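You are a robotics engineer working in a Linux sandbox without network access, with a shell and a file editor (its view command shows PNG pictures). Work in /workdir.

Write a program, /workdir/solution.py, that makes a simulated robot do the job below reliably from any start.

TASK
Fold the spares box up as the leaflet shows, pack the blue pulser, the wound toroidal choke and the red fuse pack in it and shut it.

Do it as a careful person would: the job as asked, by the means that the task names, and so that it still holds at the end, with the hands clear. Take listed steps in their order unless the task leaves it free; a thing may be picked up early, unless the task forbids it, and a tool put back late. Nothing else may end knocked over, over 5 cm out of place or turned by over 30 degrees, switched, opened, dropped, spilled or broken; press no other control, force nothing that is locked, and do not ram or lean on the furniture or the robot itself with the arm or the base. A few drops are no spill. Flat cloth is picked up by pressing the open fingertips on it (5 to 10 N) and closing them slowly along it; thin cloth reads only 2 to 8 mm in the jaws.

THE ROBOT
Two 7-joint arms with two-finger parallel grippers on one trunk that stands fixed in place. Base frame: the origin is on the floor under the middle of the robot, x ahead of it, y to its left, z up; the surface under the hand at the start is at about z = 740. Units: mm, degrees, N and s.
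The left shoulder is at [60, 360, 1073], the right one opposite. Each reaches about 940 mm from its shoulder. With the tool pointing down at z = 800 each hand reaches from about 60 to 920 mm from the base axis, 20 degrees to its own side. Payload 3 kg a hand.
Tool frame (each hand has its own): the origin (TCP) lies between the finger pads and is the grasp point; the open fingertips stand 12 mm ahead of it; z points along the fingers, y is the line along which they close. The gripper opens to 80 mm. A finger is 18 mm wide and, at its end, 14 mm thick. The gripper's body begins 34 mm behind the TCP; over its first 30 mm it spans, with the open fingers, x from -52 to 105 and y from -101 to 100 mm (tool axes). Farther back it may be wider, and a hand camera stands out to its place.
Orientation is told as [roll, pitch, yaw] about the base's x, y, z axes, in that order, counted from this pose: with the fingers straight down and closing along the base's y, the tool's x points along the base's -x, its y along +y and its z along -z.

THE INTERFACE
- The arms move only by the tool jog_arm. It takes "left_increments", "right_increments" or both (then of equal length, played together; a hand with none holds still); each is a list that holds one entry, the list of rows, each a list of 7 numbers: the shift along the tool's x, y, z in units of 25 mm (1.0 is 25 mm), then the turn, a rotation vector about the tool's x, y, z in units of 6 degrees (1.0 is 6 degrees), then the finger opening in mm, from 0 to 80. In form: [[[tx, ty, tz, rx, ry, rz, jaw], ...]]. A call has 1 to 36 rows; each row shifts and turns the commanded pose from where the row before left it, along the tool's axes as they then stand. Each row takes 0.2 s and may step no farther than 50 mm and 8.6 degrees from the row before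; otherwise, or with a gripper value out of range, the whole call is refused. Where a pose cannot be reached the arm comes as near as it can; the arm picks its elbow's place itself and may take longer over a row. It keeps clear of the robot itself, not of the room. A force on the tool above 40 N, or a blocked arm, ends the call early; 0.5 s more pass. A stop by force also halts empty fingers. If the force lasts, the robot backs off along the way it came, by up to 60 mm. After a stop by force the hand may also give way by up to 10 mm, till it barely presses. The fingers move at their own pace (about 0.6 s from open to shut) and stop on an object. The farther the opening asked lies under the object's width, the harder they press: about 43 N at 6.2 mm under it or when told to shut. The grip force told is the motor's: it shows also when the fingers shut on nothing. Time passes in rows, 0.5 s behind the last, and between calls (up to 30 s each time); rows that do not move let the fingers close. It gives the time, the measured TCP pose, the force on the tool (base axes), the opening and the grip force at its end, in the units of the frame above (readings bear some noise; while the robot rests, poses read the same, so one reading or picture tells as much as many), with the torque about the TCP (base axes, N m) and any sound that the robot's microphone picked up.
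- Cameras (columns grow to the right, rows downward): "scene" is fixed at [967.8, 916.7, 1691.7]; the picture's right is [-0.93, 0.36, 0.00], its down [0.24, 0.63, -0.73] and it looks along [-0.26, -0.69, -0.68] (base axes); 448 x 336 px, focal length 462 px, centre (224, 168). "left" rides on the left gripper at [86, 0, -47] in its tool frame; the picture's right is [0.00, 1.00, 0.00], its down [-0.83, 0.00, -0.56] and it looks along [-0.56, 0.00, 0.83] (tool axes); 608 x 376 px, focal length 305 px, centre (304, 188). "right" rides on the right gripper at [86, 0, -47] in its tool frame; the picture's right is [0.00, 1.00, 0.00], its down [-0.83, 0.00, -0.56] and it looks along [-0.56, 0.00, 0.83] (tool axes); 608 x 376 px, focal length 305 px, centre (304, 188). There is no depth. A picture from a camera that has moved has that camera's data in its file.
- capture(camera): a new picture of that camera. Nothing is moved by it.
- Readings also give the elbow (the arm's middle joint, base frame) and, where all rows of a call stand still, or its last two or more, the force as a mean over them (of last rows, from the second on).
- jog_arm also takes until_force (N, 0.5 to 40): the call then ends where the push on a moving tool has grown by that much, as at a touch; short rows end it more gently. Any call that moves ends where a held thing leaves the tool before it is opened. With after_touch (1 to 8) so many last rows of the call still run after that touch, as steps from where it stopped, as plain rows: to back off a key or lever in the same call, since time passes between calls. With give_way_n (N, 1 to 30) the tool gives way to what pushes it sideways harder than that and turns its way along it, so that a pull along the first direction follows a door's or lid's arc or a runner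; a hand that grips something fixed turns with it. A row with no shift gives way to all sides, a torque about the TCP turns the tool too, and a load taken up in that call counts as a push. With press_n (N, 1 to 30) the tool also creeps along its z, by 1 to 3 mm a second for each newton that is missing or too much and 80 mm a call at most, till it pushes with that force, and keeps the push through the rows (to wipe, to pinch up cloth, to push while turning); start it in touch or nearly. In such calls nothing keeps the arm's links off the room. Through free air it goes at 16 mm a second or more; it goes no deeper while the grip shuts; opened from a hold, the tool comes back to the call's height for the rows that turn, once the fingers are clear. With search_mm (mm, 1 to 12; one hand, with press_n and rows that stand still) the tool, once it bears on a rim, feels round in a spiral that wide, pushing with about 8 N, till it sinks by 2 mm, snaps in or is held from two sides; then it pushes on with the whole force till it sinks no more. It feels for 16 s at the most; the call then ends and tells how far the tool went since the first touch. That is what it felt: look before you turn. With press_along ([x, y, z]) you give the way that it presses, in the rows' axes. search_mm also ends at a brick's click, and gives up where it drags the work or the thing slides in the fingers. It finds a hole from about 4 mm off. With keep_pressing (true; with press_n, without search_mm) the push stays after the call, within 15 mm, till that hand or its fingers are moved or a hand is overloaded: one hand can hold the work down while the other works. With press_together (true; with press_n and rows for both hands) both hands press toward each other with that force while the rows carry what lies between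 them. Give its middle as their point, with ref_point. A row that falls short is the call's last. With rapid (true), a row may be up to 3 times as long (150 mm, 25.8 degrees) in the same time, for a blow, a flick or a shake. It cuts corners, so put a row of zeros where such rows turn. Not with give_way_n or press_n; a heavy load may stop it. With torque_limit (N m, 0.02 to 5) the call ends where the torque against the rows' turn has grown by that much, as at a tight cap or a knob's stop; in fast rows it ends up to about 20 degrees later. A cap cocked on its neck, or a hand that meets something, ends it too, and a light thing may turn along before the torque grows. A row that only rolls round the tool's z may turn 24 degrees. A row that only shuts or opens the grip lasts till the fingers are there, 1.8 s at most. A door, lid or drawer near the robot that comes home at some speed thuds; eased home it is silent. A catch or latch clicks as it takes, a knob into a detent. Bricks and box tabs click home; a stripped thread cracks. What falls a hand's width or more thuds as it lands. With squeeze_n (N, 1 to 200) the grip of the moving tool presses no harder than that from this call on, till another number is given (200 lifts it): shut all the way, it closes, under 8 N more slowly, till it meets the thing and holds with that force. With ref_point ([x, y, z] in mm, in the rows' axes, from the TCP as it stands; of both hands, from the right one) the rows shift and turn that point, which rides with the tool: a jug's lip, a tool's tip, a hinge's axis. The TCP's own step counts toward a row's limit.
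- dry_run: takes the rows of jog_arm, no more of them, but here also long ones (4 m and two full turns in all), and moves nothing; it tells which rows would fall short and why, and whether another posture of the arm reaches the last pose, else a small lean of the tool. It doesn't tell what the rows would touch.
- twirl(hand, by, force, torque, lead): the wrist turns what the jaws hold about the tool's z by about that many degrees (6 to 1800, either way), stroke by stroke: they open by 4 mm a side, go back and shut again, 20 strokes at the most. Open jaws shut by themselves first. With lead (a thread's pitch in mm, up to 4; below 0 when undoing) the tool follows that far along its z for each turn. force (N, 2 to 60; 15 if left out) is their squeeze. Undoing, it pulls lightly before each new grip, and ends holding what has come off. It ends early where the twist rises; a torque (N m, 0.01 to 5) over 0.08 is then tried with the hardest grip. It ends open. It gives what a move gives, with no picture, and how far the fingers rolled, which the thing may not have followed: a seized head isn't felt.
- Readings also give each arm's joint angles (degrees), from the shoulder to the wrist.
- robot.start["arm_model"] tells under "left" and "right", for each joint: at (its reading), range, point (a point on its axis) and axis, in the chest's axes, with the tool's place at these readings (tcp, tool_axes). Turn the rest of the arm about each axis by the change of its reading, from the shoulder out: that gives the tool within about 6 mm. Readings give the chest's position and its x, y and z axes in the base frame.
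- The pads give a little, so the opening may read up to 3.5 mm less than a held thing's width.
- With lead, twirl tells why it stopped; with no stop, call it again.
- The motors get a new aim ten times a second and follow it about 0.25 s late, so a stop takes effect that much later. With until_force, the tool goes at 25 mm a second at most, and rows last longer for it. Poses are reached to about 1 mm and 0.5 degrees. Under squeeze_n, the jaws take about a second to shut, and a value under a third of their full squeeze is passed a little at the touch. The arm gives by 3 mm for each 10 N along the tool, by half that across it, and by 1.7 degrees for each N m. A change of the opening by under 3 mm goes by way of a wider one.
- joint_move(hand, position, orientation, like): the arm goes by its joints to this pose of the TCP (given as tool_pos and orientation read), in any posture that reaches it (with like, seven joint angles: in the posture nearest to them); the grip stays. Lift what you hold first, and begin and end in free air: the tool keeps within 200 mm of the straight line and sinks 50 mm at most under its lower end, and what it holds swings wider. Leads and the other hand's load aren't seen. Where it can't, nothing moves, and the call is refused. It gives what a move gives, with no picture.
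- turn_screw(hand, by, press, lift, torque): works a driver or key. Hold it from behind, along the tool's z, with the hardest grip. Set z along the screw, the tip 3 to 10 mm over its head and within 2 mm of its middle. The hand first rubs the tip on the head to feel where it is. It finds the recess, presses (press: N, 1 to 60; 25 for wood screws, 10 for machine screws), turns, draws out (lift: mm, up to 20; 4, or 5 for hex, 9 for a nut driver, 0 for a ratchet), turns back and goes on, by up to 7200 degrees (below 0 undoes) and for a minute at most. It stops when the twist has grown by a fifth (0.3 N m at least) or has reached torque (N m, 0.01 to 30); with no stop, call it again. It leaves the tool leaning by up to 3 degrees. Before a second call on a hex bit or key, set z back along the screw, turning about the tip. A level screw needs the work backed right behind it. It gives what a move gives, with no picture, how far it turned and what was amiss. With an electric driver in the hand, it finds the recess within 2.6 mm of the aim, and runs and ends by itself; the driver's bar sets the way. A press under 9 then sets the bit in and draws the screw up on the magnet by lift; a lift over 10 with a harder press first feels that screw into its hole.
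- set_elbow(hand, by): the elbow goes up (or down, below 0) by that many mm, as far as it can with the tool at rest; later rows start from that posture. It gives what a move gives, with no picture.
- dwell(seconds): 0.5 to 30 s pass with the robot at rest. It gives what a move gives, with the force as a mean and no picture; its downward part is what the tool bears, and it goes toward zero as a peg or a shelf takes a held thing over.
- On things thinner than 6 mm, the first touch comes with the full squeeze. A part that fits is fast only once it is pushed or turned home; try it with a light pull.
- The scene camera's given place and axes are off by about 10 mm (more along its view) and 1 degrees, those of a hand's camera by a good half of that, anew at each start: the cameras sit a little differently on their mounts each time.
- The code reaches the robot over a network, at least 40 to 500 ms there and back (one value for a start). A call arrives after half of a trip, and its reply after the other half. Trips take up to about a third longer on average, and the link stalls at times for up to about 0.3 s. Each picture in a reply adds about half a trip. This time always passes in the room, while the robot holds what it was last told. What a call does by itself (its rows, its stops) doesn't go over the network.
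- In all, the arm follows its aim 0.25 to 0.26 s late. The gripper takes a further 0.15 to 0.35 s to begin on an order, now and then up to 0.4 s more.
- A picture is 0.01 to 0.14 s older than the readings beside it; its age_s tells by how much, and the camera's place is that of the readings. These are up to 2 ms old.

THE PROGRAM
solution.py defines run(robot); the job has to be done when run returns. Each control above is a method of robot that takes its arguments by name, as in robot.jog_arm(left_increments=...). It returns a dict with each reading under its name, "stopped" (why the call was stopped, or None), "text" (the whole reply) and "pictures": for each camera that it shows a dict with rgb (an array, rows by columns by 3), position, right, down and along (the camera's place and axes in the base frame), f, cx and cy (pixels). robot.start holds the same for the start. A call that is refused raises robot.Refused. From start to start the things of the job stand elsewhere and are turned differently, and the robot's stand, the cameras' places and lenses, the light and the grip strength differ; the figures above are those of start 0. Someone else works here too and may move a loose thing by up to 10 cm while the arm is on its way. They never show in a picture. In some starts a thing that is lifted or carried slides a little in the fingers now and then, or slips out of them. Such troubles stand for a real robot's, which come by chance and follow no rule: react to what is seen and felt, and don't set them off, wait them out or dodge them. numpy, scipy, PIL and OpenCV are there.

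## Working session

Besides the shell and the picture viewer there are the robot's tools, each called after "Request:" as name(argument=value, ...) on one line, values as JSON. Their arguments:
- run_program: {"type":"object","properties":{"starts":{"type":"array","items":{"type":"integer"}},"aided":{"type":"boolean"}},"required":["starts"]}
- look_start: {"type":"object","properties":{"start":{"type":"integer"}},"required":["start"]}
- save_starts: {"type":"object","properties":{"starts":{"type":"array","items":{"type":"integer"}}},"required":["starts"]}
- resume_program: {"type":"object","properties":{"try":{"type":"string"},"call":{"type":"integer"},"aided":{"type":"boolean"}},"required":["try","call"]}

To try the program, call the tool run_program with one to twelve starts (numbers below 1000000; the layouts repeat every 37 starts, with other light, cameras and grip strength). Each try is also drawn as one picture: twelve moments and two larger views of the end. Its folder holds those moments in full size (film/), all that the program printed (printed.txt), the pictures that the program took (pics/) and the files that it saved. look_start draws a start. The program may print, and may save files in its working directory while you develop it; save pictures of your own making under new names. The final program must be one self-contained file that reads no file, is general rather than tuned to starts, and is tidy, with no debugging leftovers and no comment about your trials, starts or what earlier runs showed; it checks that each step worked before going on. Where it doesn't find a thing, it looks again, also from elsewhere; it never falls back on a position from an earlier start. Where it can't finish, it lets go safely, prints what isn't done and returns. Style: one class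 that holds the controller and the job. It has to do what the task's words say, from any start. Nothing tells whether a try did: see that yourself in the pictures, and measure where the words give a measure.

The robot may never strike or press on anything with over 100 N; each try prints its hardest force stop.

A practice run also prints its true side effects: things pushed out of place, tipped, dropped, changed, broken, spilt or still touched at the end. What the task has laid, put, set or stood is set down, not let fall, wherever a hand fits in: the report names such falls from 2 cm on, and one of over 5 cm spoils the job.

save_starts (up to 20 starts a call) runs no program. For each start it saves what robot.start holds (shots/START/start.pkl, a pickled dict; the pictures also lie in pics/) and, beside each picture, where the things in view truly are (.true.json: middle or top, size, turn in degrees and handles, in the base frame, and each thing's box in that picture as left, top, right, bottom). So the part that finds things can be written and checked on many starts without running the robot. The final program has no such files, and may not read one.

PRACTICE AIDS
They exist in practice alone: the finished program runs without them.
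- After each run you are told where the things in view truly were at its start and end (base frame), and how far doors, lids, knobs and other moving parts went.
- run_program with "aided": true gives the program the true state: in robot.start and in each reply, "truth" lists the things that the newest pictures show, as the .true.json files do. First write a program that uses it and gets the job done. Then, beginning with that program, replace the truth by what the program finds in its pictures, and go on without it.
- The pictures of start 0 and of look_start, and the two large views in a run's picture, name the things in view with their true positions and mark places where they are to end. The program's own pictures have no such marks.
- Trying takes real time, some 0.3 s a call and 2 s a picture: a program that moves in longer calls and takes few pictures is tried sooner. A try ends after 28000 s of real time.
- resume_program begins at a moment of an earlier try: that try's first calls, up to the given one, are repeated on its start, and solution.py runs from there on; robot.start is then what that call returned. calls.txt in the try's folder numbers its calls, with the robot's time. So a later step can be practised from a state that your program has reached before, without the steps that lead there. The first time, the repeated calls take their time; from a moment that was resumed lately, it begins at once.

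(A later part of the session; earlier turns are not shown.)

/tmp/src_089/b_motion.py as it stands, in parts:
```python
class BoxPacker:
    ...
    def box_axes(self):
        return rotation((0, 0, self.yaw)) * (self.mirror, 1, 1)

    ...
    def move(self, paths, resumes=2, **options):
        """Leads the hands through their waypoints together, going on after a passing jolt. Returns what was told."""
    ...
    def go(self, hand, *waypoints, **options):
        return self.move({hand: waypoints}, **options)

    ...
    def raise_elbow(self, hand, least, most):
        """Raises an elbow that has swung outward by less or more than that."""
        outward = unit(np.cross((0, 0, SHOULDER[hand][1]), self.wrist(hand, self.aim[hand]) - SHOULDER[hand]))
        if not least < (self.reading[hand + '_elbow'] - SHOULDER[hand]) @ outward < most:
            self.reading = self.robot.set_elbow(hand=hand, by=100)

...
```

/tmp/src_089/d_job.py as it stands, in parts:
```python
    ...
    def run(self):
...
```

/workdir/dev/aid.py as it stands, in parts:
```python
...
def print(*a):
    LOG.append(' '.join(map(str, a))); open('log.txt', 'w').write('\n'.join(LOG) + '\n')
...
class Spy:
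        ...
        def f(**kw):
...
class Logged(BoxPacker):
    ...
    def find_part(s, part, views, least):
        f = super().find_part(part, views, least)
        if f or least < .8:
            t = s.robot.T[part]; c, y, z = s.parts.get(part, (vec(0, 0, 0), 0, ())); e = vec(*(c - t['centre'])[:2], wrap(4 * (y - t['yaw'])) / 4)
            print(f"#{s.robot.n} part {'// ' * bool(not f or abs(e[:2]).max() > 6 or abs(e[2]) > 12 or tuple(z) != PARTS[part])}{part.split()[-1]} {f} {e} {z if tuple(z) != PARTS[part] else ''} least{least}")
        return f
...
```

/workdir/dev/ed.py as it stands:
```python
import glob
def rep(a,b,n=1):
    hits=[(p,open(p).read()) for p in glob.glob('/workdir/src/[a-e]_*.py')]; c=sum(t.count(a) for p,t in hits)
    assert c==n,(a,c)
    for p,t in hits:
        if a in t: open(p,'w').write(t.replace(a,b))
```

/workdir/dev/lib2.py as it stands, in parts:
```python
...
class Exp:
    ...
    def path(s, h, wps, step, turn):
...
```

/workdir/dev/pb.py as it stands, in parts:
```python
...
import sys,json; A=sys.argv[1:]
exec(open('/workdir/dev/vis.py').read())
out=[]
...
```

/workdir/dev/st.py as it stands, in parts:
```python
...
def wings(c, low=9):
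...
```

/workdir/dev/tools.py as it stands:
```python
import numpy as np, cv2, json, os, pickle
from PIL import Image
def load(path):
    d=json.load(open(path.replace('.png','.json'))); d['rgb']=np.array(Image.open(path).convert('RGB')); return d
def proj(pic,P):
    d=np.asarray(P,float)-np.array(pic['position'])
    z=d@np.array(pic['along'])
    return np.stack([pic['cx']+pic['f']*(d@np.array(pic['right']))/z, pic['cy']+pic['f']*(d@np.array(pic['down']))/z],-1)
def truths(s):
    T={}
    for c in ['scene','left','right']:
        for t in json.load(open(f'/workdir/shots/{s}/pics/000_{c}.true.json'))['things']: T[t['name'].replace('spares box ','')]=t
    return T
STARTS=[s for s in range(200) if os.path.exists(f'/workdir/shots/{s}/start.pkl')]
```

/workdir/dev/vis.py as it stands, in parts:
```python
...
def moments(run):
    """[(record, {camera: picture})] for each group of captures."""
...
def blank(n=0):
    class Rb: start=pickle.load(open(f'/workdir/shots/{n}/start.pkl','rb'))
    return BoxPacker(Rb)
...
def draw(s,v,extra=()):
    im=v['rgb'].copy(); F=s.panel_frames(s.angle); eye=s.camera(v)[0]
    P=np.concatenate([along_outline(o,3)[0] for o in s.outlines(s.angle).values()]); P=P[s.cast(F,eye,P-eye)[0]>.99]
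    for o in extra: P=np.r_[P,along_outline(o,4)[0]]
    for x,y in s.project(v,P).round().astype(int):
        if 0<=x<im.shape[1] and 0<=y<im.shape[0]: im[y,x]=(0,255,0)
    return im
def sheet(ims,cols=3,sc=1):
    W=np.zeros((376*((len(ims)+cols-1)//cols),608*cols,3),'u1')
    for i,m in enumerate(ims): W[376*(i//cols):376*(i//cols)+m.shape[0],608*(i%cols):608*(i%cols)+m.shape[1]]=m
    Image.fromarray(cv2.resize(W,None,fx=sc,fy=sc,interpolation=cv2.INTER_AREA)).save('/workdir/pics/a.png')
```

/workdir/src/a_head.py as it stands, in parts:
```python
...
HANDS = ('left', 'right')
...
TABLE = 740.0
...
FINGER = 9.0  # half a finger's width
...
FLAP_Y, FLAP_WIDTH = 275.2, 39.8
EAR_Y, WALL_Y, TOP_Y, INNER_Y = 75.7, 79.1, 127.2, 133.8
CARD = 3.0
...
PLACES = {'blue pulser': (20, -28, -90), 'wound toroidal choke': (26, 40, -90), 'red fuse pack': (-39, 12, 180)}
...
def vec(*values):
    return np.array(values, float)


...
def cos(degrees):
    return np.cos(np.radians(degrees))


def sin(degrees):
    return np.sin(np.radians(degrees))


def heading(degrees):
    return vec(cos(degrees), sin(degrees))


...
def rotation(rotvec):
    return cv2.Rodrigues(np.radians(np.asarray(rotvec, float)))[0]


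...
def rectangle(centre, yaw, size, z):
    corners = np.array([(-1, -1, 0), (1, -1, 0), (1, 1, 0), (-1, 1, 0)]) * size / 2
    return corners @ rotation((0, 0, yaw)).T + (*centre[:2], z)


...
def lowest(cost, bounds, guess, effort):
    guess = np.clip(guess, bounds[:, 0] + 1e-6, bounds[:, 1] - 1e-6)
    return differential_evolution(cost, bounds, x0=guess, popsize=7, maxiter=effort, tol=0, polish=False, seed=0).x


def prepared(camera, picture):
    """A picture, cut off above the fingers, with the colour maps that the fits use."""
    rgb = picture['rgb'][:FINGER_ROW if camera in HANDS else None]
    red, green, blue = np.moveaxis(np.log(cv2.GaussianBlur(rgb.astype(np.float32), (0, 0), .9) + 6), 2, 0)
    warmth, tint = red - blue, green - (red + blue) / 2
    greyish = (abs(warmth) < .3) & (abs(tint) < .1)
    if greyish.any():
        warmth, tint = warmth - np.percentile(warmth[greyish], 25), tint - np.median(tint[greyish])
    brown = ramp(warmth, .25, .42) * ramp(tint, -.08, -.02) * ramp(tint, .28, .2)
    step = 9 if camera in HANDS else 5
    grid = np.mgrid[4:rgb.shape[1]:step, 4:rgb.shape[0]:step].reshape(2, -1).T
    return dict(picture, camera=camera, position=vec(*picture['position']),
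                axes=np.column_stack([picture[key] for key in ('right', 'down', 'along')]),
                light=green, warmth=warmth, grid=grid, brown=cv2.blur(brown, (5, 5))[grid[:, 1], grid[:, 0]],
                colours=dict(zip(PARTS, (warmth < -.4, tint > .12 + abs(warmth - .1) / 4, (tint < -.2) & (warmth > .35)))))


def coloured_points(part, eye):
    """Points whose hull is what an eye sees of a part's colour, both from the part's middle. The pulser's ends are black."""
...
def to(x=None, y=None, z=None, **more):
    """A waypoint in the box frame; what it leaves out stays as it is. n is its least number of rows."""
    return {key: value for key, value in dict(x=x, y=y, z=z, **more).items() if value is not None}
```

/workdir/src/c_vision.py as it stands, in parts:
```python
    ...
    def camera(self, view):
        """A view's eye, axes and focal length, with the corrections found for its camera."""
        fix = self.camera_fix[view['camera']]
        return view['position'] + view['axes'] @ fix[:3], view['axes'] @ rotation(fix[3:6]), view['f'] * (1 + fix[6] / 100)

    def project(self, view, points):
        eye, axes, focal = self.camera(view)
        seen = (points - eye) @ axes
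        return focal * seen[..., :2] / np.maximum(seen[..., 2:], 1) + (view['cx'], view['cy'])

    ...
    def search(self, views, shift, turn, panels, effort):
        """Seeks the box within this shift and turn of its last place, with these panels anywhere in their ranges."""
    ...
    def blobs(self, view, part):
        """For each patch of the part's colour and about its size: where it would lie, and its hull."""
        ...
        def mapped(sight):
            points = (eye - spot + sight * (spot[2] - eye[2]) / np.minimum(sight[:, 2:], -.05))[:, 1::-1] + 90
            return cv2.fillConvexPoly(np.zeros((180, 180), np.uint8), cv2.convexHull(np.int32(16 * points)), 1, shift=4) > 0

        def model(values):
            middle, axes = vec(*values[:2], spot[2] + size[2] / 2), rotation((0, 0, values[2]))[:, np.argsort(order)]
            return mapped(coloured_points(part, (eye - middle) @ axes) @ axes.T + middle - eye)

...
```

```bash
cd /workdir && cat > dev/pv.py <<'E'
"""pv.py 'condition on o' : crops with hull and fit; o=(run,n,cam,npics,part,q,err,yawerr,tipped)"""
import sys; A=sys.argv[1:]
exec(open('/workdir/dev/vis.py').read())
O=[o for f in ('/tmp/o1','/tmp/o2') for o in pickle.load(open(f,'rb')) if eval(A[0])]; O=O[::max(1,len(O)//15)][:15]; ims=[]
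for run,n,c,_,part,*_ in O:
    M=moments(run); r,P=min(M,key=lambda m:abs(m[0]['n']-int(n))+1000*(c not in m[1])); cal=M[-1][0]['state']
    s=blank(); s.__dict__.update(r['state']); s.camera_fix=cal['camera_fix']; t=r['T'][part]; v=prepared(c,P[c]); s.find_part(part,[v],.3); f=s.parts[part]
    ctr=s.project(v,f[0]+(0,0,10)); K=2.2*np.linalg.norm(f[0]-v['position'])/v['f']; M_=np.array([[K,0,140-K*ctr[0]],[0,K,130-K*ctr[1]]]); im=cv2.warpAffine(v['rgb'],M_,(280,260))
    tr=lambda q:(np.reshape(q,(-1,2))*K+M_[:,2]).astype(np.int32)
    for spot,hull in s.blobs(v,part): cv2.polylines(im,[tr(hull)],True,(255,255,0))
    for cen,yaw,col in ((f[0],f[1],(255,0,0)),(vec(*t['centre'][:2],f[0][2]),t['yaw'],(0,255,0))):
        ax=rotation((0,0,yaw)); m=cen+(0,0,10)
        cv2.polylines(im,[tr(cv2.convexHull(s.project(v,coloured_points(part,(v['position']-m)@ax)@ax.T+m).astype(np.float32)))],True,col)
        if 'choke' in part: cv2.polylines(im,[tr(s.project(v,rectangle(cen,yaw,(42,42,0),cen[2]+2)))],True,col)
    o=O[len(ims)]; cv2.putText(im,f"{run[:3]}_{run[9:]}:{n}{c[0]} {o[5]:.2f} e{o[6]:.0f} y{o[7]:.0f}",(3,14),0,.5,(255,255,255)); ims.append(im)
while len(ims)%5: ims.append(ims[0]*0)
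Image.fromarray(np.vstack([np.hstack(ims[i:i+5]) for i in range(0,len(ims),5)])).save('/workdir/pics/a.png')
E
OMP_NUM_THREADS=1 python3 dev/pv.py "o[3]==1 and (o[5]<.6 or o[6]>6)"
```

```text
(no output)
```

View /workdir/pics/a.png

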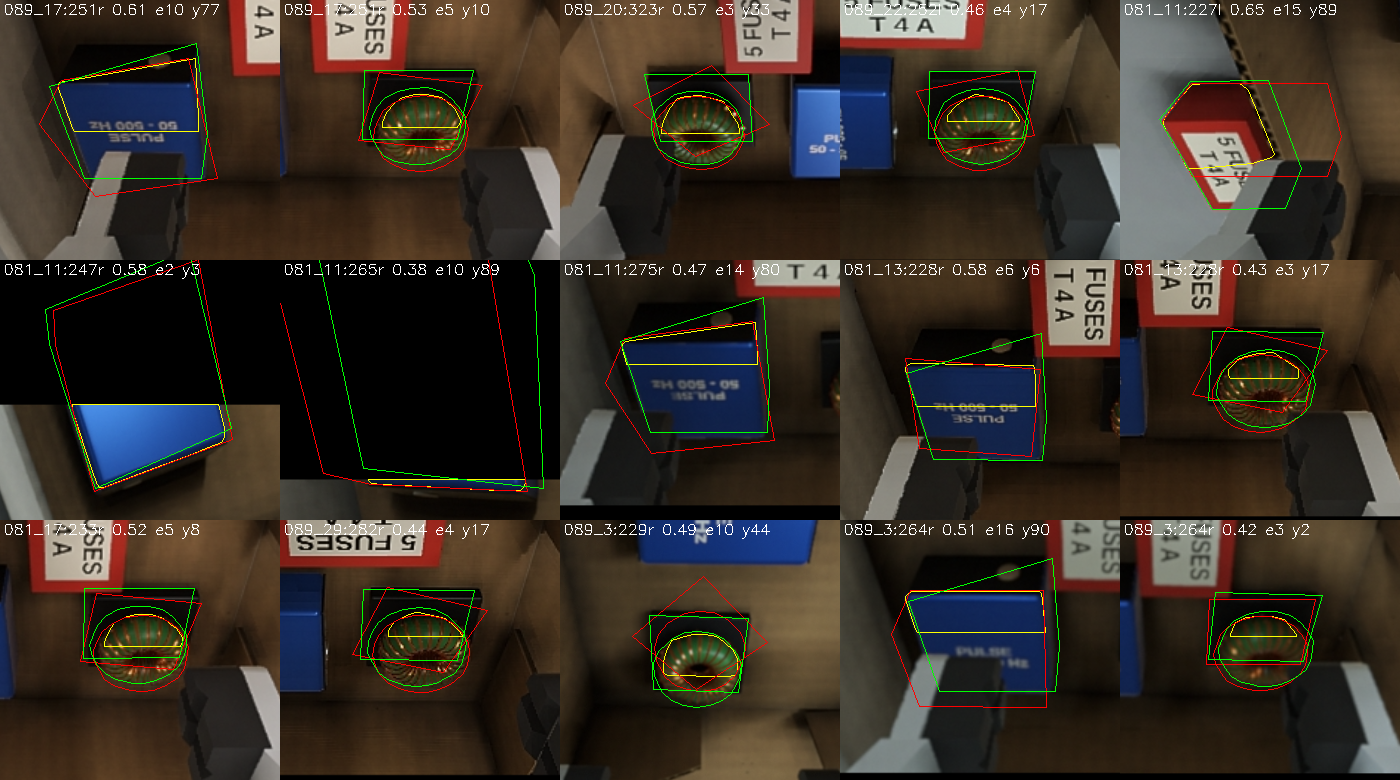

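```bash
cd /workdir && python3 - <<'E'
import sys,re; sys.path.insert(0,'dev')
from ed import rep
rep("(half[0], np.inf, 0)","(half[0] + 8, np.inf, 0)")
rep("for radius, z in ((17, -3), (19, 2), (17, 7), (13, 10)) for az","for radius, z in ((16, -2), (18, 2), (16, 6), (12, 8)) for az")
E
dev/PB;  OMP_NUM_THREADS=1 python3 dev/pv.py "(o[5]>.75 and (o[6]>6 or o[7]>14) and o[2]!='scene') or o[5]>.45 and o[6]>25"
```

```text
pulser locate 36: 2/5/5 y1/2 | 8: 3/5/6 y80/88 | 12: 3/8/10 y2/78 | 4: 12/15/15 y87/90 | 1: 7/7/7 y3/3
pulser hand 67: 2/5/8 y7/90 | 33: 3/6/12 y84/89 | 24: 2/12/22 y53/89 | 11: 8/28/32 y78/86 | 3: 3/14/17 y40/48
pulser scene - | 38: 3/10/11 y8/85 | 23: 7/16/25 y89/90 | - | 1: 17/17/17 y72/72
choke locate 39: 2/3/3 y5/11 | - | 4: 2/3/3 y26/27 | 10: 2/4/7 y23/23 | -
choke hand 43: 2/3/7 y8/31 | 15: 2/3/4 y9/17 | 21: 3/4/13 y28/43 | 20: 5/408/561 y31/42 | 23: 14/420/484 y38/43
choke scene - | 1: 3/3/3 y3/3 | 3: 3/5/6 y10/12 | 7: 5/9/10 y18/27 | 10: 11/18/20 y43/43
pack locate 31: 2/3/4 y1/1 | 2: 2/3/3 y0/0 | 2: 8/13/15 y80/89 | - | 3: 2/9/11 y71/88
pack hand 65: 1/3/5 y2/4 | 8: 1/10/11 y11/12 | 9: 2/10/16 y20/90 | 12: 5/13/14 y80/85 | 5: 14/34/36 y69/90
pack scene - | 10: 2/3/6 y7/34 | 26: 3/4/8 y20/35 | 22: 11/17/17 y43/44 | 3: 24/25/25 y70/80
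time 0.08928131511193195
```

View /workdir/pics/a.png

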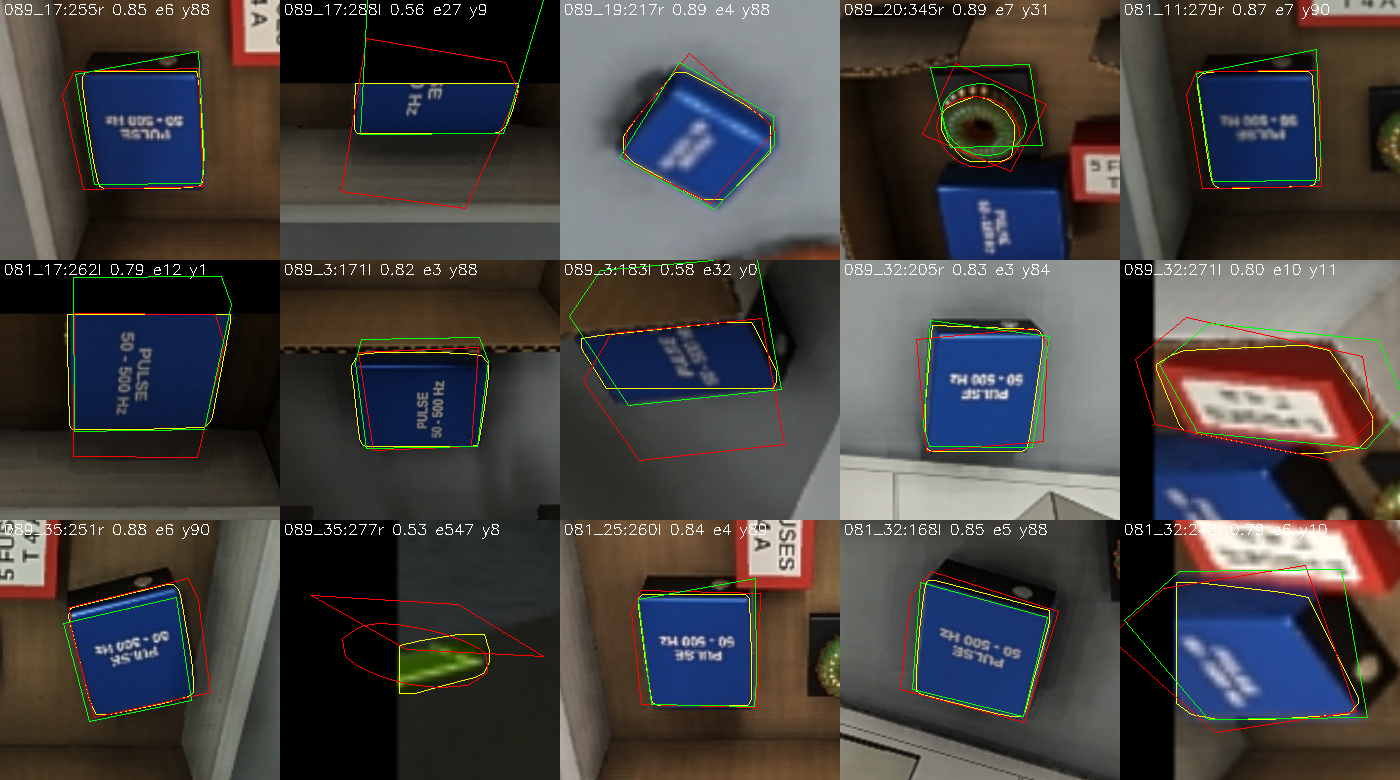

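```bash
cd /workdir && python3 - <<'E'
import sys,re; sys.path.insert(0,'dev')
from ed import rep
rep("(half[0] + 8, np.inf, 0)","(half[0] + np.linalg.norm(eye) / 9, np.inf, 0)")
rep('''        seen, guess = mapped(rays), vec(*spot[:2], 0)
''','''        def around(guess, reach):
            return lowest(cost, guess[:, None] + np.outer(reach, (-1, 1)), guess, 20)

        seen = mapped(rays)
''')
rep('''        best = lowest(cost, guess[:, None] + np.outer((24, 24, 110), (-1, 1)), guess, 30)
''','''        rough = around(vec(*spot[:2], 0), (24, 24, 110))
        best = min((around(rough + (0, 0, turn), (8, 8, 12)) for turn in (0, 90)), key=cost)
''')
rep('''            return -np.count_nonzero(covered & seen) / (np.count_nonzero(covered & shown | seen) + 1)
''','''            common, either, hidden, whole = map(np.count_nonzero, (covered & seen, covered & shown | seen, covered & ~shown, covered))
            return .15 * hidden / (whole + 1) - common / (either + 1)
''')
rep("- .6 * np.mean(~shown[model(best)])","- .45 * np.mean(~shown[model(best)])")
E
dev/PB
```

```text
pulser locate 39: 2/5/5 y1/4 | 5: 4/4/5 y1/1 | 14: 6/16/17 y89/90 | 2: 13/14/15 y79/79 | 1: 8/8/8 y89/89
pulser hand 72: 2/4/7 y4/11 | 30: 2/5/6 y7/14 | 22: 2/13/23 y8/87 | 12: 5/29/32 y65/86 | 3: 12/40/47 y44/47
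pulser scene - | 35: 4/10/12 y8/88 | 26: 5/7/29 y13/88 | - | 1: 12/12/12 y83/83
choke locate 39: 2/3/4 y5/11 | - | 4: 2/3/3 y28/31 | 10: 2/3/7 y20/25 | -
choke hand 43: 2/3/5 y7/35 | 15: 2/3/4 y9/17 | 21: 3/5/14 y25/43 | 20: 6/409/557 y31/44 | 24: 15/419/484 y42/44
choke scene - | 1: 3/3/3 y3/3 | 3: 3/5/6 y9/10 | 7: 5/10/11 y29/32 | 10: 10/18/18 y39/45
pack locate 31: 2/3/3 y1/1 | 2: 3/3/3 y0/0 | 1: 15/15/15 y89/89 | 2: 8/13/15 y78/86 | 2: 1/2/2 y0/0
pack hand 65: 2/3/5 y2/3 | 8: 1/9/10 y10/11 | 9: 3/10/16 y22/88 | 14: 3/14/15 y85/89 | 7: 16/40/58 y89/89
pack scene - | 10: 2/3/6 y6/33 | 26: 3/5/8 y20/35 | 22: 11/17/17 y43/44 | 3: 17/22/23 y70/80
time 0.19038540115875843
```

```bash
cd /workdir && python3 - <<'E'
import sys,re; sys.path.insert(0,'dev')
from ed import rep
rep("(20, -28, -90), 'wound toroidal choke': (26, 40, -90)","(20, -25, -90), 'wound toroidal choke': (26, 41, -90)")
rep('''        centre, _, size = self.parts[part]
        return np.linalg.norm((self.box_axes.T @ (centre - self.origin))[:2] - PLACES[part][:2]) < 20 and size[2] < 44
''','''        """Whether a part lies about in its place, out of the way of the lid, its flap and its wings."""
        centre, yaw, size = self.parts[part]
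        corners = ((rectangle(centre, yaw, size, TABLE) - self.origin) @ self.box_axes)[:, :2]
        clear = size[2] < 44 and abs(corners[:, 0]).max() < 72 and corners[:, 1].min() > -65
        return clear and np.linalg.norm(corners.mean(0) - PLACES[part][:2]) < 20
''')
E
cat > dev/show.py <<'E'
"""show.py run n n ...: pictures at these moments"""
import sys; A=sys.argv[1:]
exec(open('/workdir/dev/vis.py').read())
M=moments(A[0]); ims=[]
for n in A[1:]:
    r,P=min(M,key=lambda m:abs(m[0]['n']-int(n))); s=blank(); s.__dict__.update(r['state']); print(r['n'],list(P))
    ims+=[draw(s,prepared(c,p)) for c,p in P.items()]
sheet(ims,3,.85)
E
dev/G 089_start20 112 160 150 | grep -v skim; dev/G 089_start20 222 240 150; python3 dev/show.py 089_start20 229 239
```

```text
#113 fit q0.83 err[-0.7 -1.3 0.2] 
#114 station t306 B[46.3 192.4 130.8] F[-1 -1 -1] w60 A[-114. 200.6 128.8] F[0 0 0] w30 | box=[1 0]-0t0
#115 hold_and_reach t308 A[-113.8 199.7 6.1] F[0 -1 0] w30 B[48. 192.8 4.7] F[1 -5 15] w60 | 
#116 bear_on t310 B[48. 192.9 4.5] F[1 -7 22] w60 | 
#117 fold_panel t313 A[-130.6 199.4 5.9] F[-2 -4 13] w29 | 
#123 bear_on t326 A[-118.9 202.9 5.8] F[-6 -1 24] w30 | 
#124 bear_on t328 A[-118.5 202.8 5.8] F[-10 1 25] w30 | 
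#125 bear_on t329 A[-113.6 203. 5.8] F[-5 -2 24] w30 | box=[1 1]-0t0
#126 lift_edge t332 A[-107.3 200. 18.6] F[0 0 1] w30 | 
#127 lift_edge t334 A[-132.5 203. 19.8] F[-2 -3 5] w31 | box=[-7 1]-0t0 // stopped in row 7 (right hand): t
#128 lift_edge t336 A[-132.5 205.9 19.3] F[-1 -1 7] w30 B[40.5 195.7 4.8] F[1 -1 5] w60 | box=[-6 2]-0t0 // stopped in row 6 (right hand): t
#129 lift_edge t337 A[-132.2 205.7 19.3] F[-9 1 38] w31 B[40.5 195.8 4.5] F[3 4 22] w60 | 
folding a wing: a hand was stopped
#133 let_go t349 B[41.5 197.7 5.] F[1 -1 1] w70 | box=[-6 2]-0t0
#134 let_go t352 A[-132. 206.3 19.] F[0 0 3] w70 | 
#135 rise t353 B[43.9 197.3 127.7] F[0 1 0] w70 A[-132.4 206.9 128.2] F[0 1 1] w70 | 
#137 fit q0.83 err[-0.8 -0.3 -0.2] 
#138 station t358 B[48.8 192.2 130.] F[1 1 0] w60 A[-112.6 200.4 129.5] F[-1 -1 0] w30 | box=[1 1]0t0
#139 hold_and_reach t361 A[-112.6 199.7 6.7] F[0 0 0] w30 B[46.5 192.8 4.6] F[1 -7 18] w60 | box=[0 1]0t0
#140 fold_panel t364 A[-131.6 200.2 6.] F[-3 -3 13] w30 | 
#146 bear_on t376 A[-117.8 203.3 5.8] F[-3 -1 24] w30 | 
#147 bear_on t378 A[-117.6 203.4 5.8] F[-8 0 25] w30 | 
#148 bear_on t380 A[-117.3 203.5 5.7] F[-15 -2 28] w30 | 
#149 lift_edge t382 A[-105.3 200.3 19.5] F[0 0 0] w30 | 
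#150 lift_edge t384 A[-133. 201.8 19.4] F[-1 0 3] w30 | box=[-7 3]0t0 // stopped in row 6 (right hand): t
#151 lift_edge t387 A[-133.4 199.6 5.9] F[-2 -2 6] w30 B[39.3 194.5 4.4] F[1 -2 19] w60 | 
#157 bear_on t400 A[-126.7 204.2 5.4] F[-20 -2 25] w30 | box=[-10 4]2t0
#158 lift_edge t402 A[-111.4 199.1 20.] F[0 -1 -1] w30 | 
#159 lift_edge t404 A[-133.7 199.8 0.4] F[-2 -3 8] w30 | box=[-13 4]2t0
#222 travel t527 A[-123.6 48.5 12.1] F[0 -1 -1] w55 |
#223 set_elbow right [0. 29. 19. 136. -29. 19. -204.]
#224 transfer t530 A[-124.1 49.9 3.8] F[-1 -1 -2] w56 | 
#225 transfer t533 A[-124.3 50.3 73.7] F[-1 0 0] w66 | 
#226 part pulser True [-0.2 1.7 1.3] least0.6
#227 rise t534 A[-124.2 51.6 129.6] F[1 1 0] w66 | 
#229 fit q0.83 err[-0.1 0. 0.] 
#229 part choke True [-1. 0.4 -0.6] least0.86
#229 part pack True [-0.9 0.8 1.7] least0.86
#230 station t545 B[82.3 -52.9 199.5] F[0 0 0] w39 A[-46.2 283.7 129.8] F[1 0 0] w60 | box=[0 0]-0t0
#231 station t546 B[80.4 -55. 131.5] F[0 -1 0] w39 |
#232 raise_lid t549 A[-45.1 276. 14.9] F[1 -3 3] w3 B[79.5 -53.4 32.3] F[-1 2 0] w3 | box=[-2 0]1t1 FL=89
#233 raise_lid t557 A[-45.2 52.1 205.2] F[-3 2 -1] w3 | box=[-3 3]-0t10 RS=89 LB=82 RB=82 LID=76 FL=8
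#234 raise_lid t561 A[-46. 228.8 199.2] F[-1 0 0] w70 | box=[-3 1]-0t7 LID=37 FL=41
#235 raise_lid t564 B[79.1 -56.2 33.3] F[-1 0 0] w40 | box=[-3 0]-0t0 LID=31
#236 rise t566 B[81.5 -56.6 201.] F[1 0 0] w40 |
#239 fit q0.78 err[-1.4 -0.8 0.1] 
#240 station t572 B[82.2 -56.3 199.8] F[0 1 0] w40 A[-46.5 285.1 200.5] F[1 0 0] w60 | box=[1 1]-0t0
229 ['left', 'right']
239 ['left', 'right', 'scene']
```

View /workdir/pics/a.png

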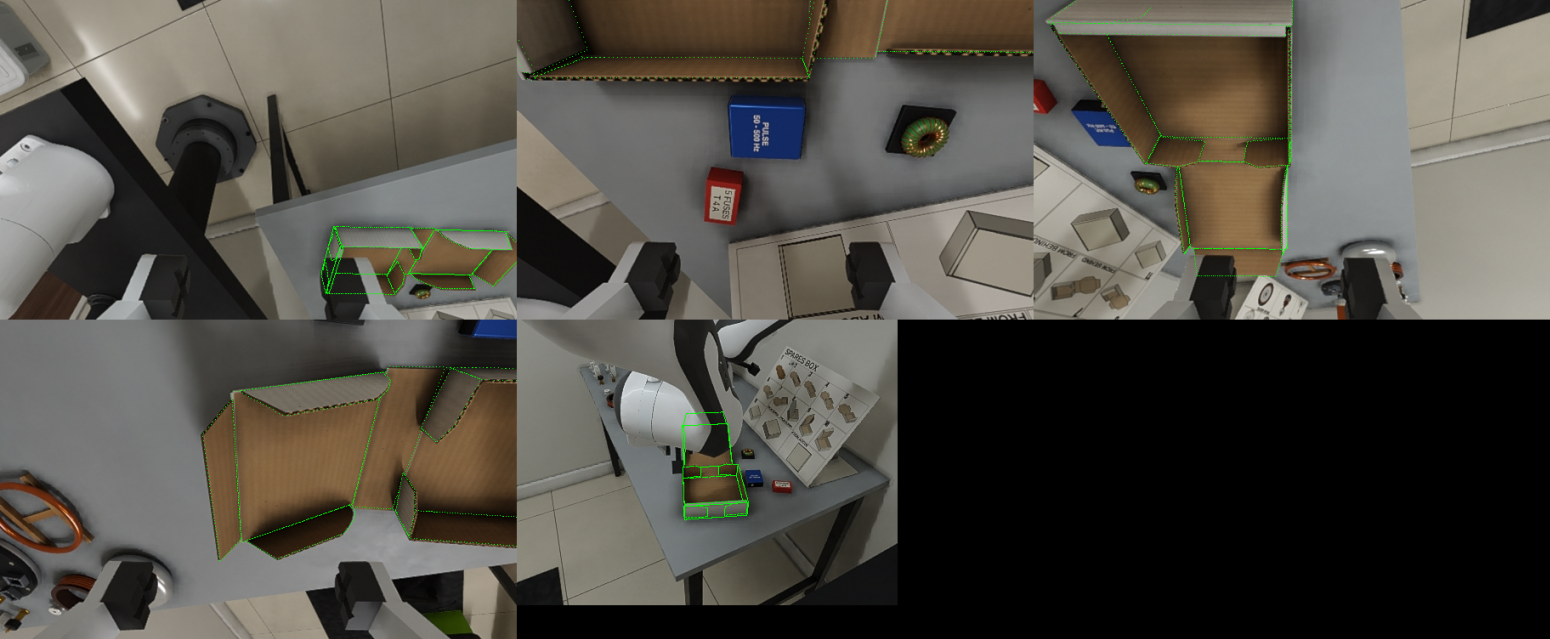

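```bash
cd /workdir && cat dev/kin.py; grep -h -A1 "near the other arm\|meet the other arm" runs/0[6-8]*/log.txt | sed 's/  */ /g; s/\[ /[/g; s/| .*\/\///; s/out of reach.*row [0-9]*://; s/; the comma.*//; s/ F\[[^]]*\]//g' | grep -v '^--' | cut -c1-150 | grep -A1 shut_lid | grep -v '^--'
```

```text
import numpy as np, pickle
from scipy.spatial.transform import Rotation as Rot
np.set_printoptions(precision=0,suppress=True,linewidth=200)
def fk(m,q):
    R=np.eye(3); t=np.array([0,0,1073.]); pts=[]; ax=[]
    for i in range(7):
        p=np.array(m['point'][i]); a=np.array(m['axis'][i])
        pts.append(R@p+t); ax.append(R@a)
        r=Rot.from_rotvec(a*(q[i]-m['at'][i]),degrees=True).as_matrix()
        t=t+R@(p-r@p); R=R@r
    return np.array(pts),np.array(ax),R@m['tcp']+t,R@np.array(m['tool_axes']).T
def line(m,q,n=20):
    p,a,t,R=fk(m,q)
    k=[p[3],p[4],p[6]-107*R[:,2],p[6]+40*R[:,2]]
    return np.concatenate([np.linspace(u,v,n) for u,v in zip(k,k[1:])]),p
if __name__=='__main__':
    M,D=pickle.load(open('/workdir/runs/020_start4/d.pkl','rb'))
    for d in D:
        if 'reach' not in d['text']: continue
        a,pa=line(M['left'],d['left_joint angles']); b,pb=line(M['right'],d['right_joint angles'])
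        dd=np.linalg.norm(a[:,None]-b,axis=2); i,j=np.unravel_index(dd.argmin(),dd.shape)
        def sw(p):
            u=p[4]-p[0]; n=np.cross([0,0,1],u); return (p[3]-p[0])@n/np.linalg.norm(n)
        print('meet' in d['text'],round(dd.min()),i,j,b[j]-a[i],'elbow off plane',round(sw(pa)),round(sw(pb)),'wr',round(np.linalg.norm(pa[4]-pa[0])),np.array(d['left_joint angles']),np.array(d['right_joint angles']))
#246 shut_lid t542 B[8.1 -90.1 65.1] w30 A[-7.2 -12.8 91.4] w40  right hand  the arm would meet the other arm; short by 4.0 mm and 0.0 degrees)
left q[32. 23. 8. 127. 38. 32. -111.] e[221. 248. 1331.] right q[163. -29. -126. 150. 44. -14. -80.] e[264. -353. 1329.]
#257 shut_lid t568 B[6.6 -83.2 66.2] w30  right hand  the arm would meet the other arm; short by 3.0 mm and 0.0 degrees)
left q[25. 24. 16. 128. 33. 29. -107.] e[232. 253. 1332.] right q[163. -28. -127. 151. 40. -13. -75.] e[262. -353. 1331.]
#258 shut_lid t568 B[6.5 -83.2 66.3] w30  right hand  the arm would meet the other arm; short by 6.0 mm and 0.0 degrees)
left q[25. 24. 16. 128. 33. 29. -107.] e[232. 253. 1332.] right q[163. -28. -127. 151. 40. -13. -75.] e[262. -353. 1331.]
#270 shut_lid t592 B[6.9 -79.8 64.5] w30  right hand  the arm would meet the other arm; short by 4.0 mm and 0.0 degrees)
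left q[7. 26. 32. 128. 17. 26. -96.] e[257. 291. 1326.] right q[164. -28. -128. 150. 38. -13. -74.] e[264. -348. 1326.]
#255 shut_lid t564 B[8. -94.3 65.8] w30  right hand  the arm would meet the other arm; short by 4.0 mm and 0.0 degrees)
left q[23. 34. 19. 111. 20. 31. -90.] e[273. 243. 1293.] right q[-26. 26. 49. 146. 40. -0. -92.] e[257. -387. 1329.]
#267 shut_lid t589 B[7.1 -72.9 64.6] w30  stopped in row 3 (left hand): the arm was blocked (arm near the other arm)
left q[24. 35. 19. 110. 20. 31. -90.] e[271. 235. 1286.] right q[-27. 28. 48. 146. 26. -1. -80.] e[268. -394. 1325.]
#263 shut_lid t586 B[27.2 -87. 77.8] w30  stopped in row 10 (left hand): the arm was blocked (arm near the other arm)
left q[46. 21. -12. 129. 59. 42. -131.] e[206. 234. 1338.] right q[-1. 24. 40. 140. 58. -3. -89.] e[249. -310. 1335.]
#278 shut_lid t607 B[26.9 -99.7 84. ] w30  right hand  the arm would meet the other arm; short by 4.0 mm and 0.0 degrees)
left q[32. 31. 9. 114. 47. 35. -111.] e[250. 225. 1300.] right q[-104. -28. 126. 138. 86. 38. -118.] e[170. -189. 1332.]
```

```bash
cd /workdir && cat > dev/lk.py <<'E'
import sys,glob; A=sys.argv[1:]
exec(open('/workdir/dev/vis.py').read()); from kin import fk
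np.set_printoptions(precision=0)
for a in A:
    run,n=a.split(':'); R=[pickle.loads(r) for r in pickle.load(open(glob.glob(f'/workdir/runs/{run}/records.pkl')[0],'rb'))]; r=[r for r in R if r['n']<=int(n)][-1]
    s=blank(); s.__dict__.update(r['state']); M=s.robot.start['arm_model']; L=[]
    print(a,end=' ')
    for h in HANDS:
        p,ax,t,Rr=fk(M[h],r['q'][h]); T=t-210*Rr[:,2]; k=np.array([p[3],p[4],T,t-100*Rr[:,2]]); k=(k-s.origin)@s.box_axes
        print(h[0],np.round(r['q'][h][4:6]),'E',k[0],'W',k[1],'T',k[2],end=' '); L.append(np.concatenate([np.linspace(u,v,10) for u,v in zip(k,k[1:])]))
    d=np.linalg.norm(L[0][:,None]-L[1],axis=2); print('min',round(d.min()),*np.unravel_index(d.argmin(),d.shape))
E
python3 dev/lk.py 089_start17:263 089_start17:275 089_start17:279 089_start32:278 089_start32:290 089_start29:292 | sed 's/\. */ /g; s/\[ */[/g; s/ \]/]/g'; dev/G 089_start32 272 300; dev/G 089_start29 287 300
```

```text
089_start17:263 l [59 42] E [-360 57 598] W [-94 41 310] T [-27 92 283] r [58 -3] E [-77 -411 595] W [-59 -183 276] T [29 -182 279] min 180 29 29
089_start17:275 l [58 41] E [-360 68 599] W [-94 42 310] T [-26 92 284] r [52 -5] E [-76 -400 589] W [-62 -176 266] T [26 -169 273] min 167 29 29
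089_start17:279 l [61 43] E [-361 55 597] W [-93 42 310] T [-26 92 284] r [45 -4] E [-75 -391 584] W [-60 -171 260] T [25 -154 271] min 154 29 29
089_start32:278 l [47 35] E [-378 178 563] W [-108 66 300] T [-26 95 287] r [86 38] E [-301 -241 590] W [-51 -153 301] T [27 -192 286] min 192 29 29
089_start32:290 l [45 33] E [-370 198 557] W [-108 67 295] T [-25 92 284] r [19 2] E [-145 -391 587] W [-61 -186 262] T [25 -170 273] min 167 29 29
089_start29:292 l [46 38] E [-394 156 553] W [-109 62 299] T [-28 92 285] r [35 11] E [-198 -379 573] W [-63 -173 267] T [25 -168 272] min 167 29 29
#272 station t588 A[-25.4 281.4 199.8] F[0 0 1] w40 B[26.1 -107.4 199.] F[1 0 0] w50 |
#273 joint_move right [-94. 6. 112. 146. 33. 24. -80.]
#274 shut_lid t597 A[-24.5 281.2 60.6] F[0 1 0] w40 B[26.4 -88.4 25.7] F[0 0 -1] w50 |
#275 shut_lid t602 A[-26.1 13.9 137.6] F[0 1 0] w40 | box=[0 0]-0t1 LB=90 BW=90 LID=39
#276 shut_lid t603 B[26. -142.1 87.7] F[0 0 0] w30 | box=[0 -5]1t0 RB=90 LID=37
#277 shut_lid t605 A[-26.2 -21. 94.1] F[1 0 1] w40 | box=[0 -8]1t0 LID=65
#278 shut_lid t607 B[26.9 -99.7 84.] F[1 -3 -2] w30 | FL=70 // right hand out of reach, approached as far as the arm can: row 6 (row 6: the arm would meet the other arm; 
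left q[32. 31. 9. 114. 47. 35. -111.] e[250. 225. 1300.] right q[-104. -28. 126. 138. 86. 38. -118.] e[170. -189. 1332.]
shutting the lid: a hand could not reach its place
#279 let_go t609 A[-25.5 -18.9 96.2] F[0 4 5] w69 | box=[1 -8]1t0 FL=65
#280 let_go t611 B[27.3 -101. 83.5] F[2 -3 -2] w69 | box=[-1 -8]-0t0
#281 rise t613 A[-26.6 -21.8 197.6] F[0 0 0] w70 B[26.2 -99.2 204.7] F[0 0 0] w70 | box=[-1 -16]1t0 LB=86 BW=49 LID=35 FL=57
#284 fit // q0.77 err[0. -1.1 -0.3] FL94/57
#284 part // pulser True [8.4 14.2 -0.4] least0.86
#284 part pack True [-0.4 -0.3 0.2] least0.86
#285 station t620 A[-26.8 261. 196.4] F[0 0 0] w40 B[25.9 -106.8 203.] F[1 0 0] w50 | box=[0 1]0t0 LID=26 FL=53
#286 shut_lid t623 A[-24.8 259.3 81.7] F[1 0 1] w40 B[25.2 -89.4 26.2] F[0 1 1] w50 |
#287 shut_lid t628 A[-27. 24.9 135.6] F[0 1 0] w40 | LB=89 LID=49
#288 shut_lid t630 B[26.1 -142.2 87.9] F[0 -1 -1] w30 | BW=80
#289 shut_lid t632 A[-24.9 -22.8 92.6] F[-1 1 0] w40 | box=[0 -1]0t0 LID=68
#290 shut_lid t635 B[25.1 -75.2 72.4] F[0 -2 0] w30 | box=[0 0]0t0 LID=74 FL=89
#291 shut_lid t636 B[24.9 -66.4 69.6] F[-1 -3 0] w30 | box=[0 2]0t0 FL=104
#292 shut_lid t638 A[-25.3 -27. 82.7] F[1 4 4] w40 B[25.3 -66.8 64.5] F[0 -4 -2] w30 | box=[0 3]0t0 LID=79
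#293 shut_lid t640 A[-26.3 -31.4 72.1] F[-1 1 2] w40 B[25.2 -74.9 62.2] F[0 0 0] w30 | LID=85 FL=92
#294 shut_lid t641 B[23.9 -138.1 62.4] F[-1 0 0] w30 | 
#295 shut_lid t645 A[-26.2 -32.4 54.] F[0 -1 2] w40 | LID=93 FL=87
#296 shut_lid t647 A[-26. -33.5 73.3] F[-1 -1 0] w40 | 
#297 rise t648 A[-27.2 -34.3 199.] F[-1 -1 0] w40 B[24.4 -139.7 199.5] F[0 0 0] w30 |
#300 fit q0.82 err[-1.1 -2. 0.] 
#287 station t654 A[-27. 279.4 200.5] F[0 0 0] w39 B[24.6 -107.3 199.] F[0 0 0] w50 | box=[0 -1]-0t0
#288 shut_lid t656 A[-27.7 278.3 63.4] F[0 0 0] w39 B[24.9 -89. 25.3] F[-1 0 0] w50 | box=[0 0]-0t0
#289 shut_lid t661 A[-26.2 13.5 138.4] F[0 1 0] w39 | box=[0 1]1t1 LB=90 LID=38
#290 shut_lid t663 B[24.9 -142.8 85.8] F[1 1 0] w30 | box=[0 -3]1t0 BW=90
#291 shut_lid t665 A[-27.1 -21.8 94.9] F[0 0 1] w40 | box=[0 -7]1t0 LID=65
#292 shut_lid t669 B[25.1 -73.8 71.3] F[-1 -1 0] w30 | box=[0 0]1t0 LID=73 FL=94
#293 shut_lid t670 B[25.5 -64.5 68.7] F[0 -2 0] w30 | box=[0 3]1t0 FL=105
#294 shut_lid t672 A[-26.3 -24.7 84.] F[1 3 2] w40 B[25.3 -64.7 62.7] F[0 -2 -1] w30 | box=[0 5]1t0 LID=79
#295 shut_lid t674 A[-26.1 -27.8 75.7] F[0 2 2] w40 B[24.6 -73.4 60.7] F[1 0 0] w30 | LID=83 FL=92
#296 shut_lid t675 B[24.5 -136.1 61.1] F[0 1 0] w30 | BW=86
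#297 shut_lid t679 A[-26.1 -30. 54.5] F[0 -1 2] w40 | box=[1 4]1t0 LID=93 FL=87
#298 shut_lid t681 A[-27.2 -31. 76.] F[0 0 0] w40 | 
#299 rise t682 A[-24.8 -29.1 199.7] F[1 0 0] w40 B[24. -136.7 198.1] F[1 0 0] w30 |
```

```bash
cd /workdir && cat dev/X; python3 - <<'E'
import sys,re; sys.path.insert(0,'dev')
from ed import rep
rep('''            if resumes and not stop and re.search('joint [13] at its end', text):
                self.reading = self.robot.set_elbow(hand=short[0], by=-50)
            elif not resumes or not stop or re.search(r'blocked \\((?!hand on something outside)', stop):
                raise InterruptedError('a hand was stopped' if stop else 'a hand could not reach its place')
            resumes, options = resumes - 1, {}
            row = re.search(r'row (\\d+)', stop)
''','''            if resumes and 'the other arm' in text:
                for hand in HANDS:
                    self.raise_elbow(hand, -30, 400)
            elif resumes and not stop and re.search('joint [13] at its end', text):
                self.reading = self.robot.set_elbow(hand=short[0], by=-50)
            elif not resumes or not stop or re.search(r'blocked \\((?!hand on something outside)', stop):
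                raise InterruptedError('a hand was stopped' if stop else 'a hand could not reach its place')
            resumes, options = resumes - 1, {}
            row = re.search(r'row (\\d+)', stop or text)
''')
rep('''holder: [to(z=33, n=5), to(jaw=0, n=6)]})''','''holder: [to(z=33, n=5), to(jaw=0, n=6), to(z=26, n=3)]})''')
E
cat > dev/t1.py <<'E'
pusher, tucker, x = s.lid_hand, s.tray_hand, 26
def on_lid(slope, **more):
    lean = np.interp(slope, (130, 156, 170, 178), (22, 31, 31, 22))
    corner = vec(WALL_Y, CARD / 2) + (TOP_Y - WALL_Y) * heading(90) + (FLAP_Y - TOP_Y) * heading(slope)
    off = CARD / 2 + FINGER * abs(sin(slope + lean))
    return to(-x, *corner - 38 * heading(slope) + off * heading(slope - 90), ly=lean, **more)
def tuck(y, z, n=3):
    return to(x, y - FINGER * cos(25), z - FINGER * sin(25), n=n)
s.move({pusher: [on_lid(165, n=3)], tucker: [tuck(-120, 71)]})
for y, a in zip((-100, -92, -84, -76, -68, -60), (165, 164, 162, 160, 158, 158)):
    s.move({pusher: [on_lid(a, n=3)], tucker: [tuck(y, 71)]})
s.move({pusher: [on_lid(167, n=5), to(n=2)], tucker: [tuck(-60, 66, 5)]})
s.move({pusher: [on_lid(171, n=4)], tucker: [tuck(-67, 64, 4)]})
s.go(tucker, tuck(-130, 66, 4))
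s.go(pusher, on_lid(176, n=3), on_lid(180, n=4), to(n=10))
s.go(pusher, to(z=75, n=3))
E
dev/X dev/t1.py Logged 089_start17 262
```

```text
#!/bin/bash
# X file class run call
cd /workdir; f=$1; shift; dev/mk "exec($(python3 -c "print(repr(open('$f').read()))"), dict(globals(), s=s))" "$@"
```

Request:
resume_program(try="089_start17", call=262, aided=true)

```text
start 17: the program ran to its end; ended at 606 s after 13 calls; force stops 4, the hardest at 40 N; side effects: kitbox lid is still touched; picture: runs/090_start17/film.png
truly, at the start (base frame, mm): spares box middle [503.0, 60.0, 741.0], turned -24.0 degrees; blue pulser middle [933.0, 292.0, 750.0], turned -18.0 degrees; spares box inside top [503.0, 62.0, 743.0], turned -24.0 degrees; wound toroidal choke middle [752.0, 45.0, 750.0], turned -107.0 degrees; red fuse pack middle [605.0, -214.0, 750.0], turned 125.0 degrees; spares box right front ear middle [556.0, -79.0, 741.0], turned to -0.0 degrees (shut 90.0, open 0.0); spares box inner wall middle [438.0, -83.0, 741.0], turned to -0.0 degrees (shut 90.0, open 0.0); spares box wall top middle [449.0, -59.0, 741.0], turned to -0.0 degrees (shut 90.0, open 0.0); spares box front wall middle [460.0, -34.0, 741.0], turned to -0.0 degrees (shut 90.0, open 0.0); spares box right side middle [599.0, 17.0, 741.0], turned to 0.0 degrees (shut 90.0, open 0.0); spares box lid middle [585.0, 244.0, 741.0], turned to -0.0 degrees (shut 90.0, open 0.0); spares box lid flap middle [623.0, 329.0, 741.0], turned to 0.0 degrees (shut 90.0, open 0.0); spares box right lid wing middle [673.0, 208.0, 741.0], turned to 0.0 degrees (shut 90.0, open 0.0); spares box left lid wing middle [499.0, 286.0, 741.0], turned to 0.0 degrees (shut 90.0, open 0.0);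 spares box left front ear middle [363.0, 8.0, 741.0], turned to -0.0 degrees (shut 90.0, open 0.0); spares box back wall middle [545.0, 155.0, 741.0], turned to -0.0 degrees (shut 90.0, open 0.0)
truly, at the end (base frame, mm): spares box middle [506.0, 34.0, 741.0], turned -25.0 degrees; blue pulser middle [508.0, -11.0, 753.0], turned -115.0 degrees; wound toroidal choke middle [549.0, 59.0, 753.0], turned -115.0 degrees; spares box lid flap middle [471.0, -41.0, 808.0], turned to 34.8 degrees (shut 90.0, open 0.0); spares box lid middle [509.0, 41.0, 803.0], turned to 81.2 degrees (shut 90.0, open 0.0); spares box wall top middle [474.0, -35.0, 790.0], turned to 76.9 degrees (shut 90.0, open 0.0); spares box left lid wing middle [439.0, 67.0, 786.0], turned to 98.2 degrees (shut 90.0, open 0.0); spares box front wall middle [473.0, -38.0, 766.0], turned to 89.6 degrees (shut 90.0, open 0.0); spares box left side middle [432.0, 69.0, 766.0], turned to 89.0 degrees (shut 90.0, open 0.0); spares box right lid wing middle [574.0, 4.0, 786.0], turned to 98.2 degrees (shut 90.0, open 0.0); spares box right side middle [580.0, 0.0, 766.0], turned to 89.7 degrees (shut 90.0, open 0.0); spares box back wall middle [540.0, 107.0, 766.0], turned to 88.4 degrees (shut 90.0, open 0.0); spares box right back ear middle [588.0, 80.0, 766.0], turned to 89.5 degrees (shut 90.0, open 0.0); leaflet middle [910.0, -70.0, 873.0], turned -129.0 degrees
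truly, parts that move: spares box right front ear turns from 90 (shut) to 0 (open) degrees: -0 at the start, -56.5 to 93.2 on the way, 89.6 at the end; spares box inner wall turns from 90 (shut) to 0 (open) degrees: -0 at the start, -0 to 132.4 on the way, 102 at the end; spares box wall top turns from 90 (shut) to 0 (open) degrees: -0 at the start, -0 to 83.4 on the way, 76.9 at the end; spares box front wall turns from 90 (shut) to 0 (open) degrees: -0 at the start, -0.1 to 90.7 on the way, 89.6 at the end; spares box right side turns from 90 (shut) to 0 (open) degrees: 0 at the start, 0 to 155.5 on the way, 89.7 at the end; spares box lid turns from 90 (shut) to 0 (open) degrees: -0 at the start, -0.6 to 88.5 on the way, 81.2 at the end; spares box lid flap turns from 90 (shut) to 0 (open) degrees: 0 at the start, 0 to 90 on the way, 34.8 at the end; spares box right lid wing turns from 90 (shut) to 0 (open) degrees: 0 at the start, 0 to 171.6 on the way, 98.2 at the end
```

```bash
cd /workdir; dev/G 090 0 999 200
```

```text
#263 <module> t583 A[-26.1 -27.1 80.2] F[-1 1 1] w40 B[26.4 -127.9 66.1] F[0 -1 0] w30 | box=[-1 -9]1t0 LS=89 RS=90 LF=90 RF=90 LB=90 RB=84 FW=90 WT=77 IW=102 BW=90 LID=74 LW=99 RW=98 FL=62
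#264 <module> t586 B[27.1 -107.3 67.] F[-1 0 2] w30 | box=[-1 -10]1t0
#265 <module> t588 A[-26.9 -25.9 82.1] F[0 0 0] w40 B[26.3 -100. 67.] F[1 -1 1] w30 | FL=67
#266 <module> t589 A[-25.7 -24.1 85.2] F[0 -1 0] w40 B[27.2 -92.1 67.] F[0 0 1] w30 | box=[0 -9]1t0 LID=77 FL=74
#267 <module> t591 A[-25.7 -23.2 88.3] F[0 0 -1] w40 B[26.6 -84.3 67.] F[0 -2 1] w30 | box=[0 -2]1t0 FL=78
#268 <module> t592 A[-26.1 -22.1 92.2] F[-1 1 1] w40 B[26.6 -77.2 67.4] F[0 -1 1] w30 | box=[-1 5]1t0 LID=75
#269 <module> t594 B[26.4 -68.7 66.6] F[0 -1 -1] w30 | box=[-1 8]0t0 FL=90
#270 <module> t596 A[-26.6 -23.8 85.] F[-10 7 25] w40 B[26.9 -69.5 64.5] F[-2 -4 5] w30 | box=[-1 10]0t0 LID=79 FL=81
#271 <module> t598 A[-25.4 -24.1 81.5] F[1 0 0] w40 B[27.7 -71.4 62.7] F[1 0 1] w30 | box=[0 11]1t0 LID=81 FL=70 // stopped in row 3 (left hand): th
#272 <module> t600 A[-25.9 -29. 71.3] F[0 -1 1] w40 B[26. -75.3 59.5] F[-1 1 0] w30 | LID=83 FL=59
#273 <module> t601 B[24.8 -137.5 61.9] F[-2 0 0] w30 | 
#274 <module> t605 A[-26. -30.5 58.5] F[-2 -1 12] w40 | LID=88 FL=14
#275 <module> t606 A[-27.3 -30.7 75.6] F[0 0 0] w40 | LID=81 FL=35
```

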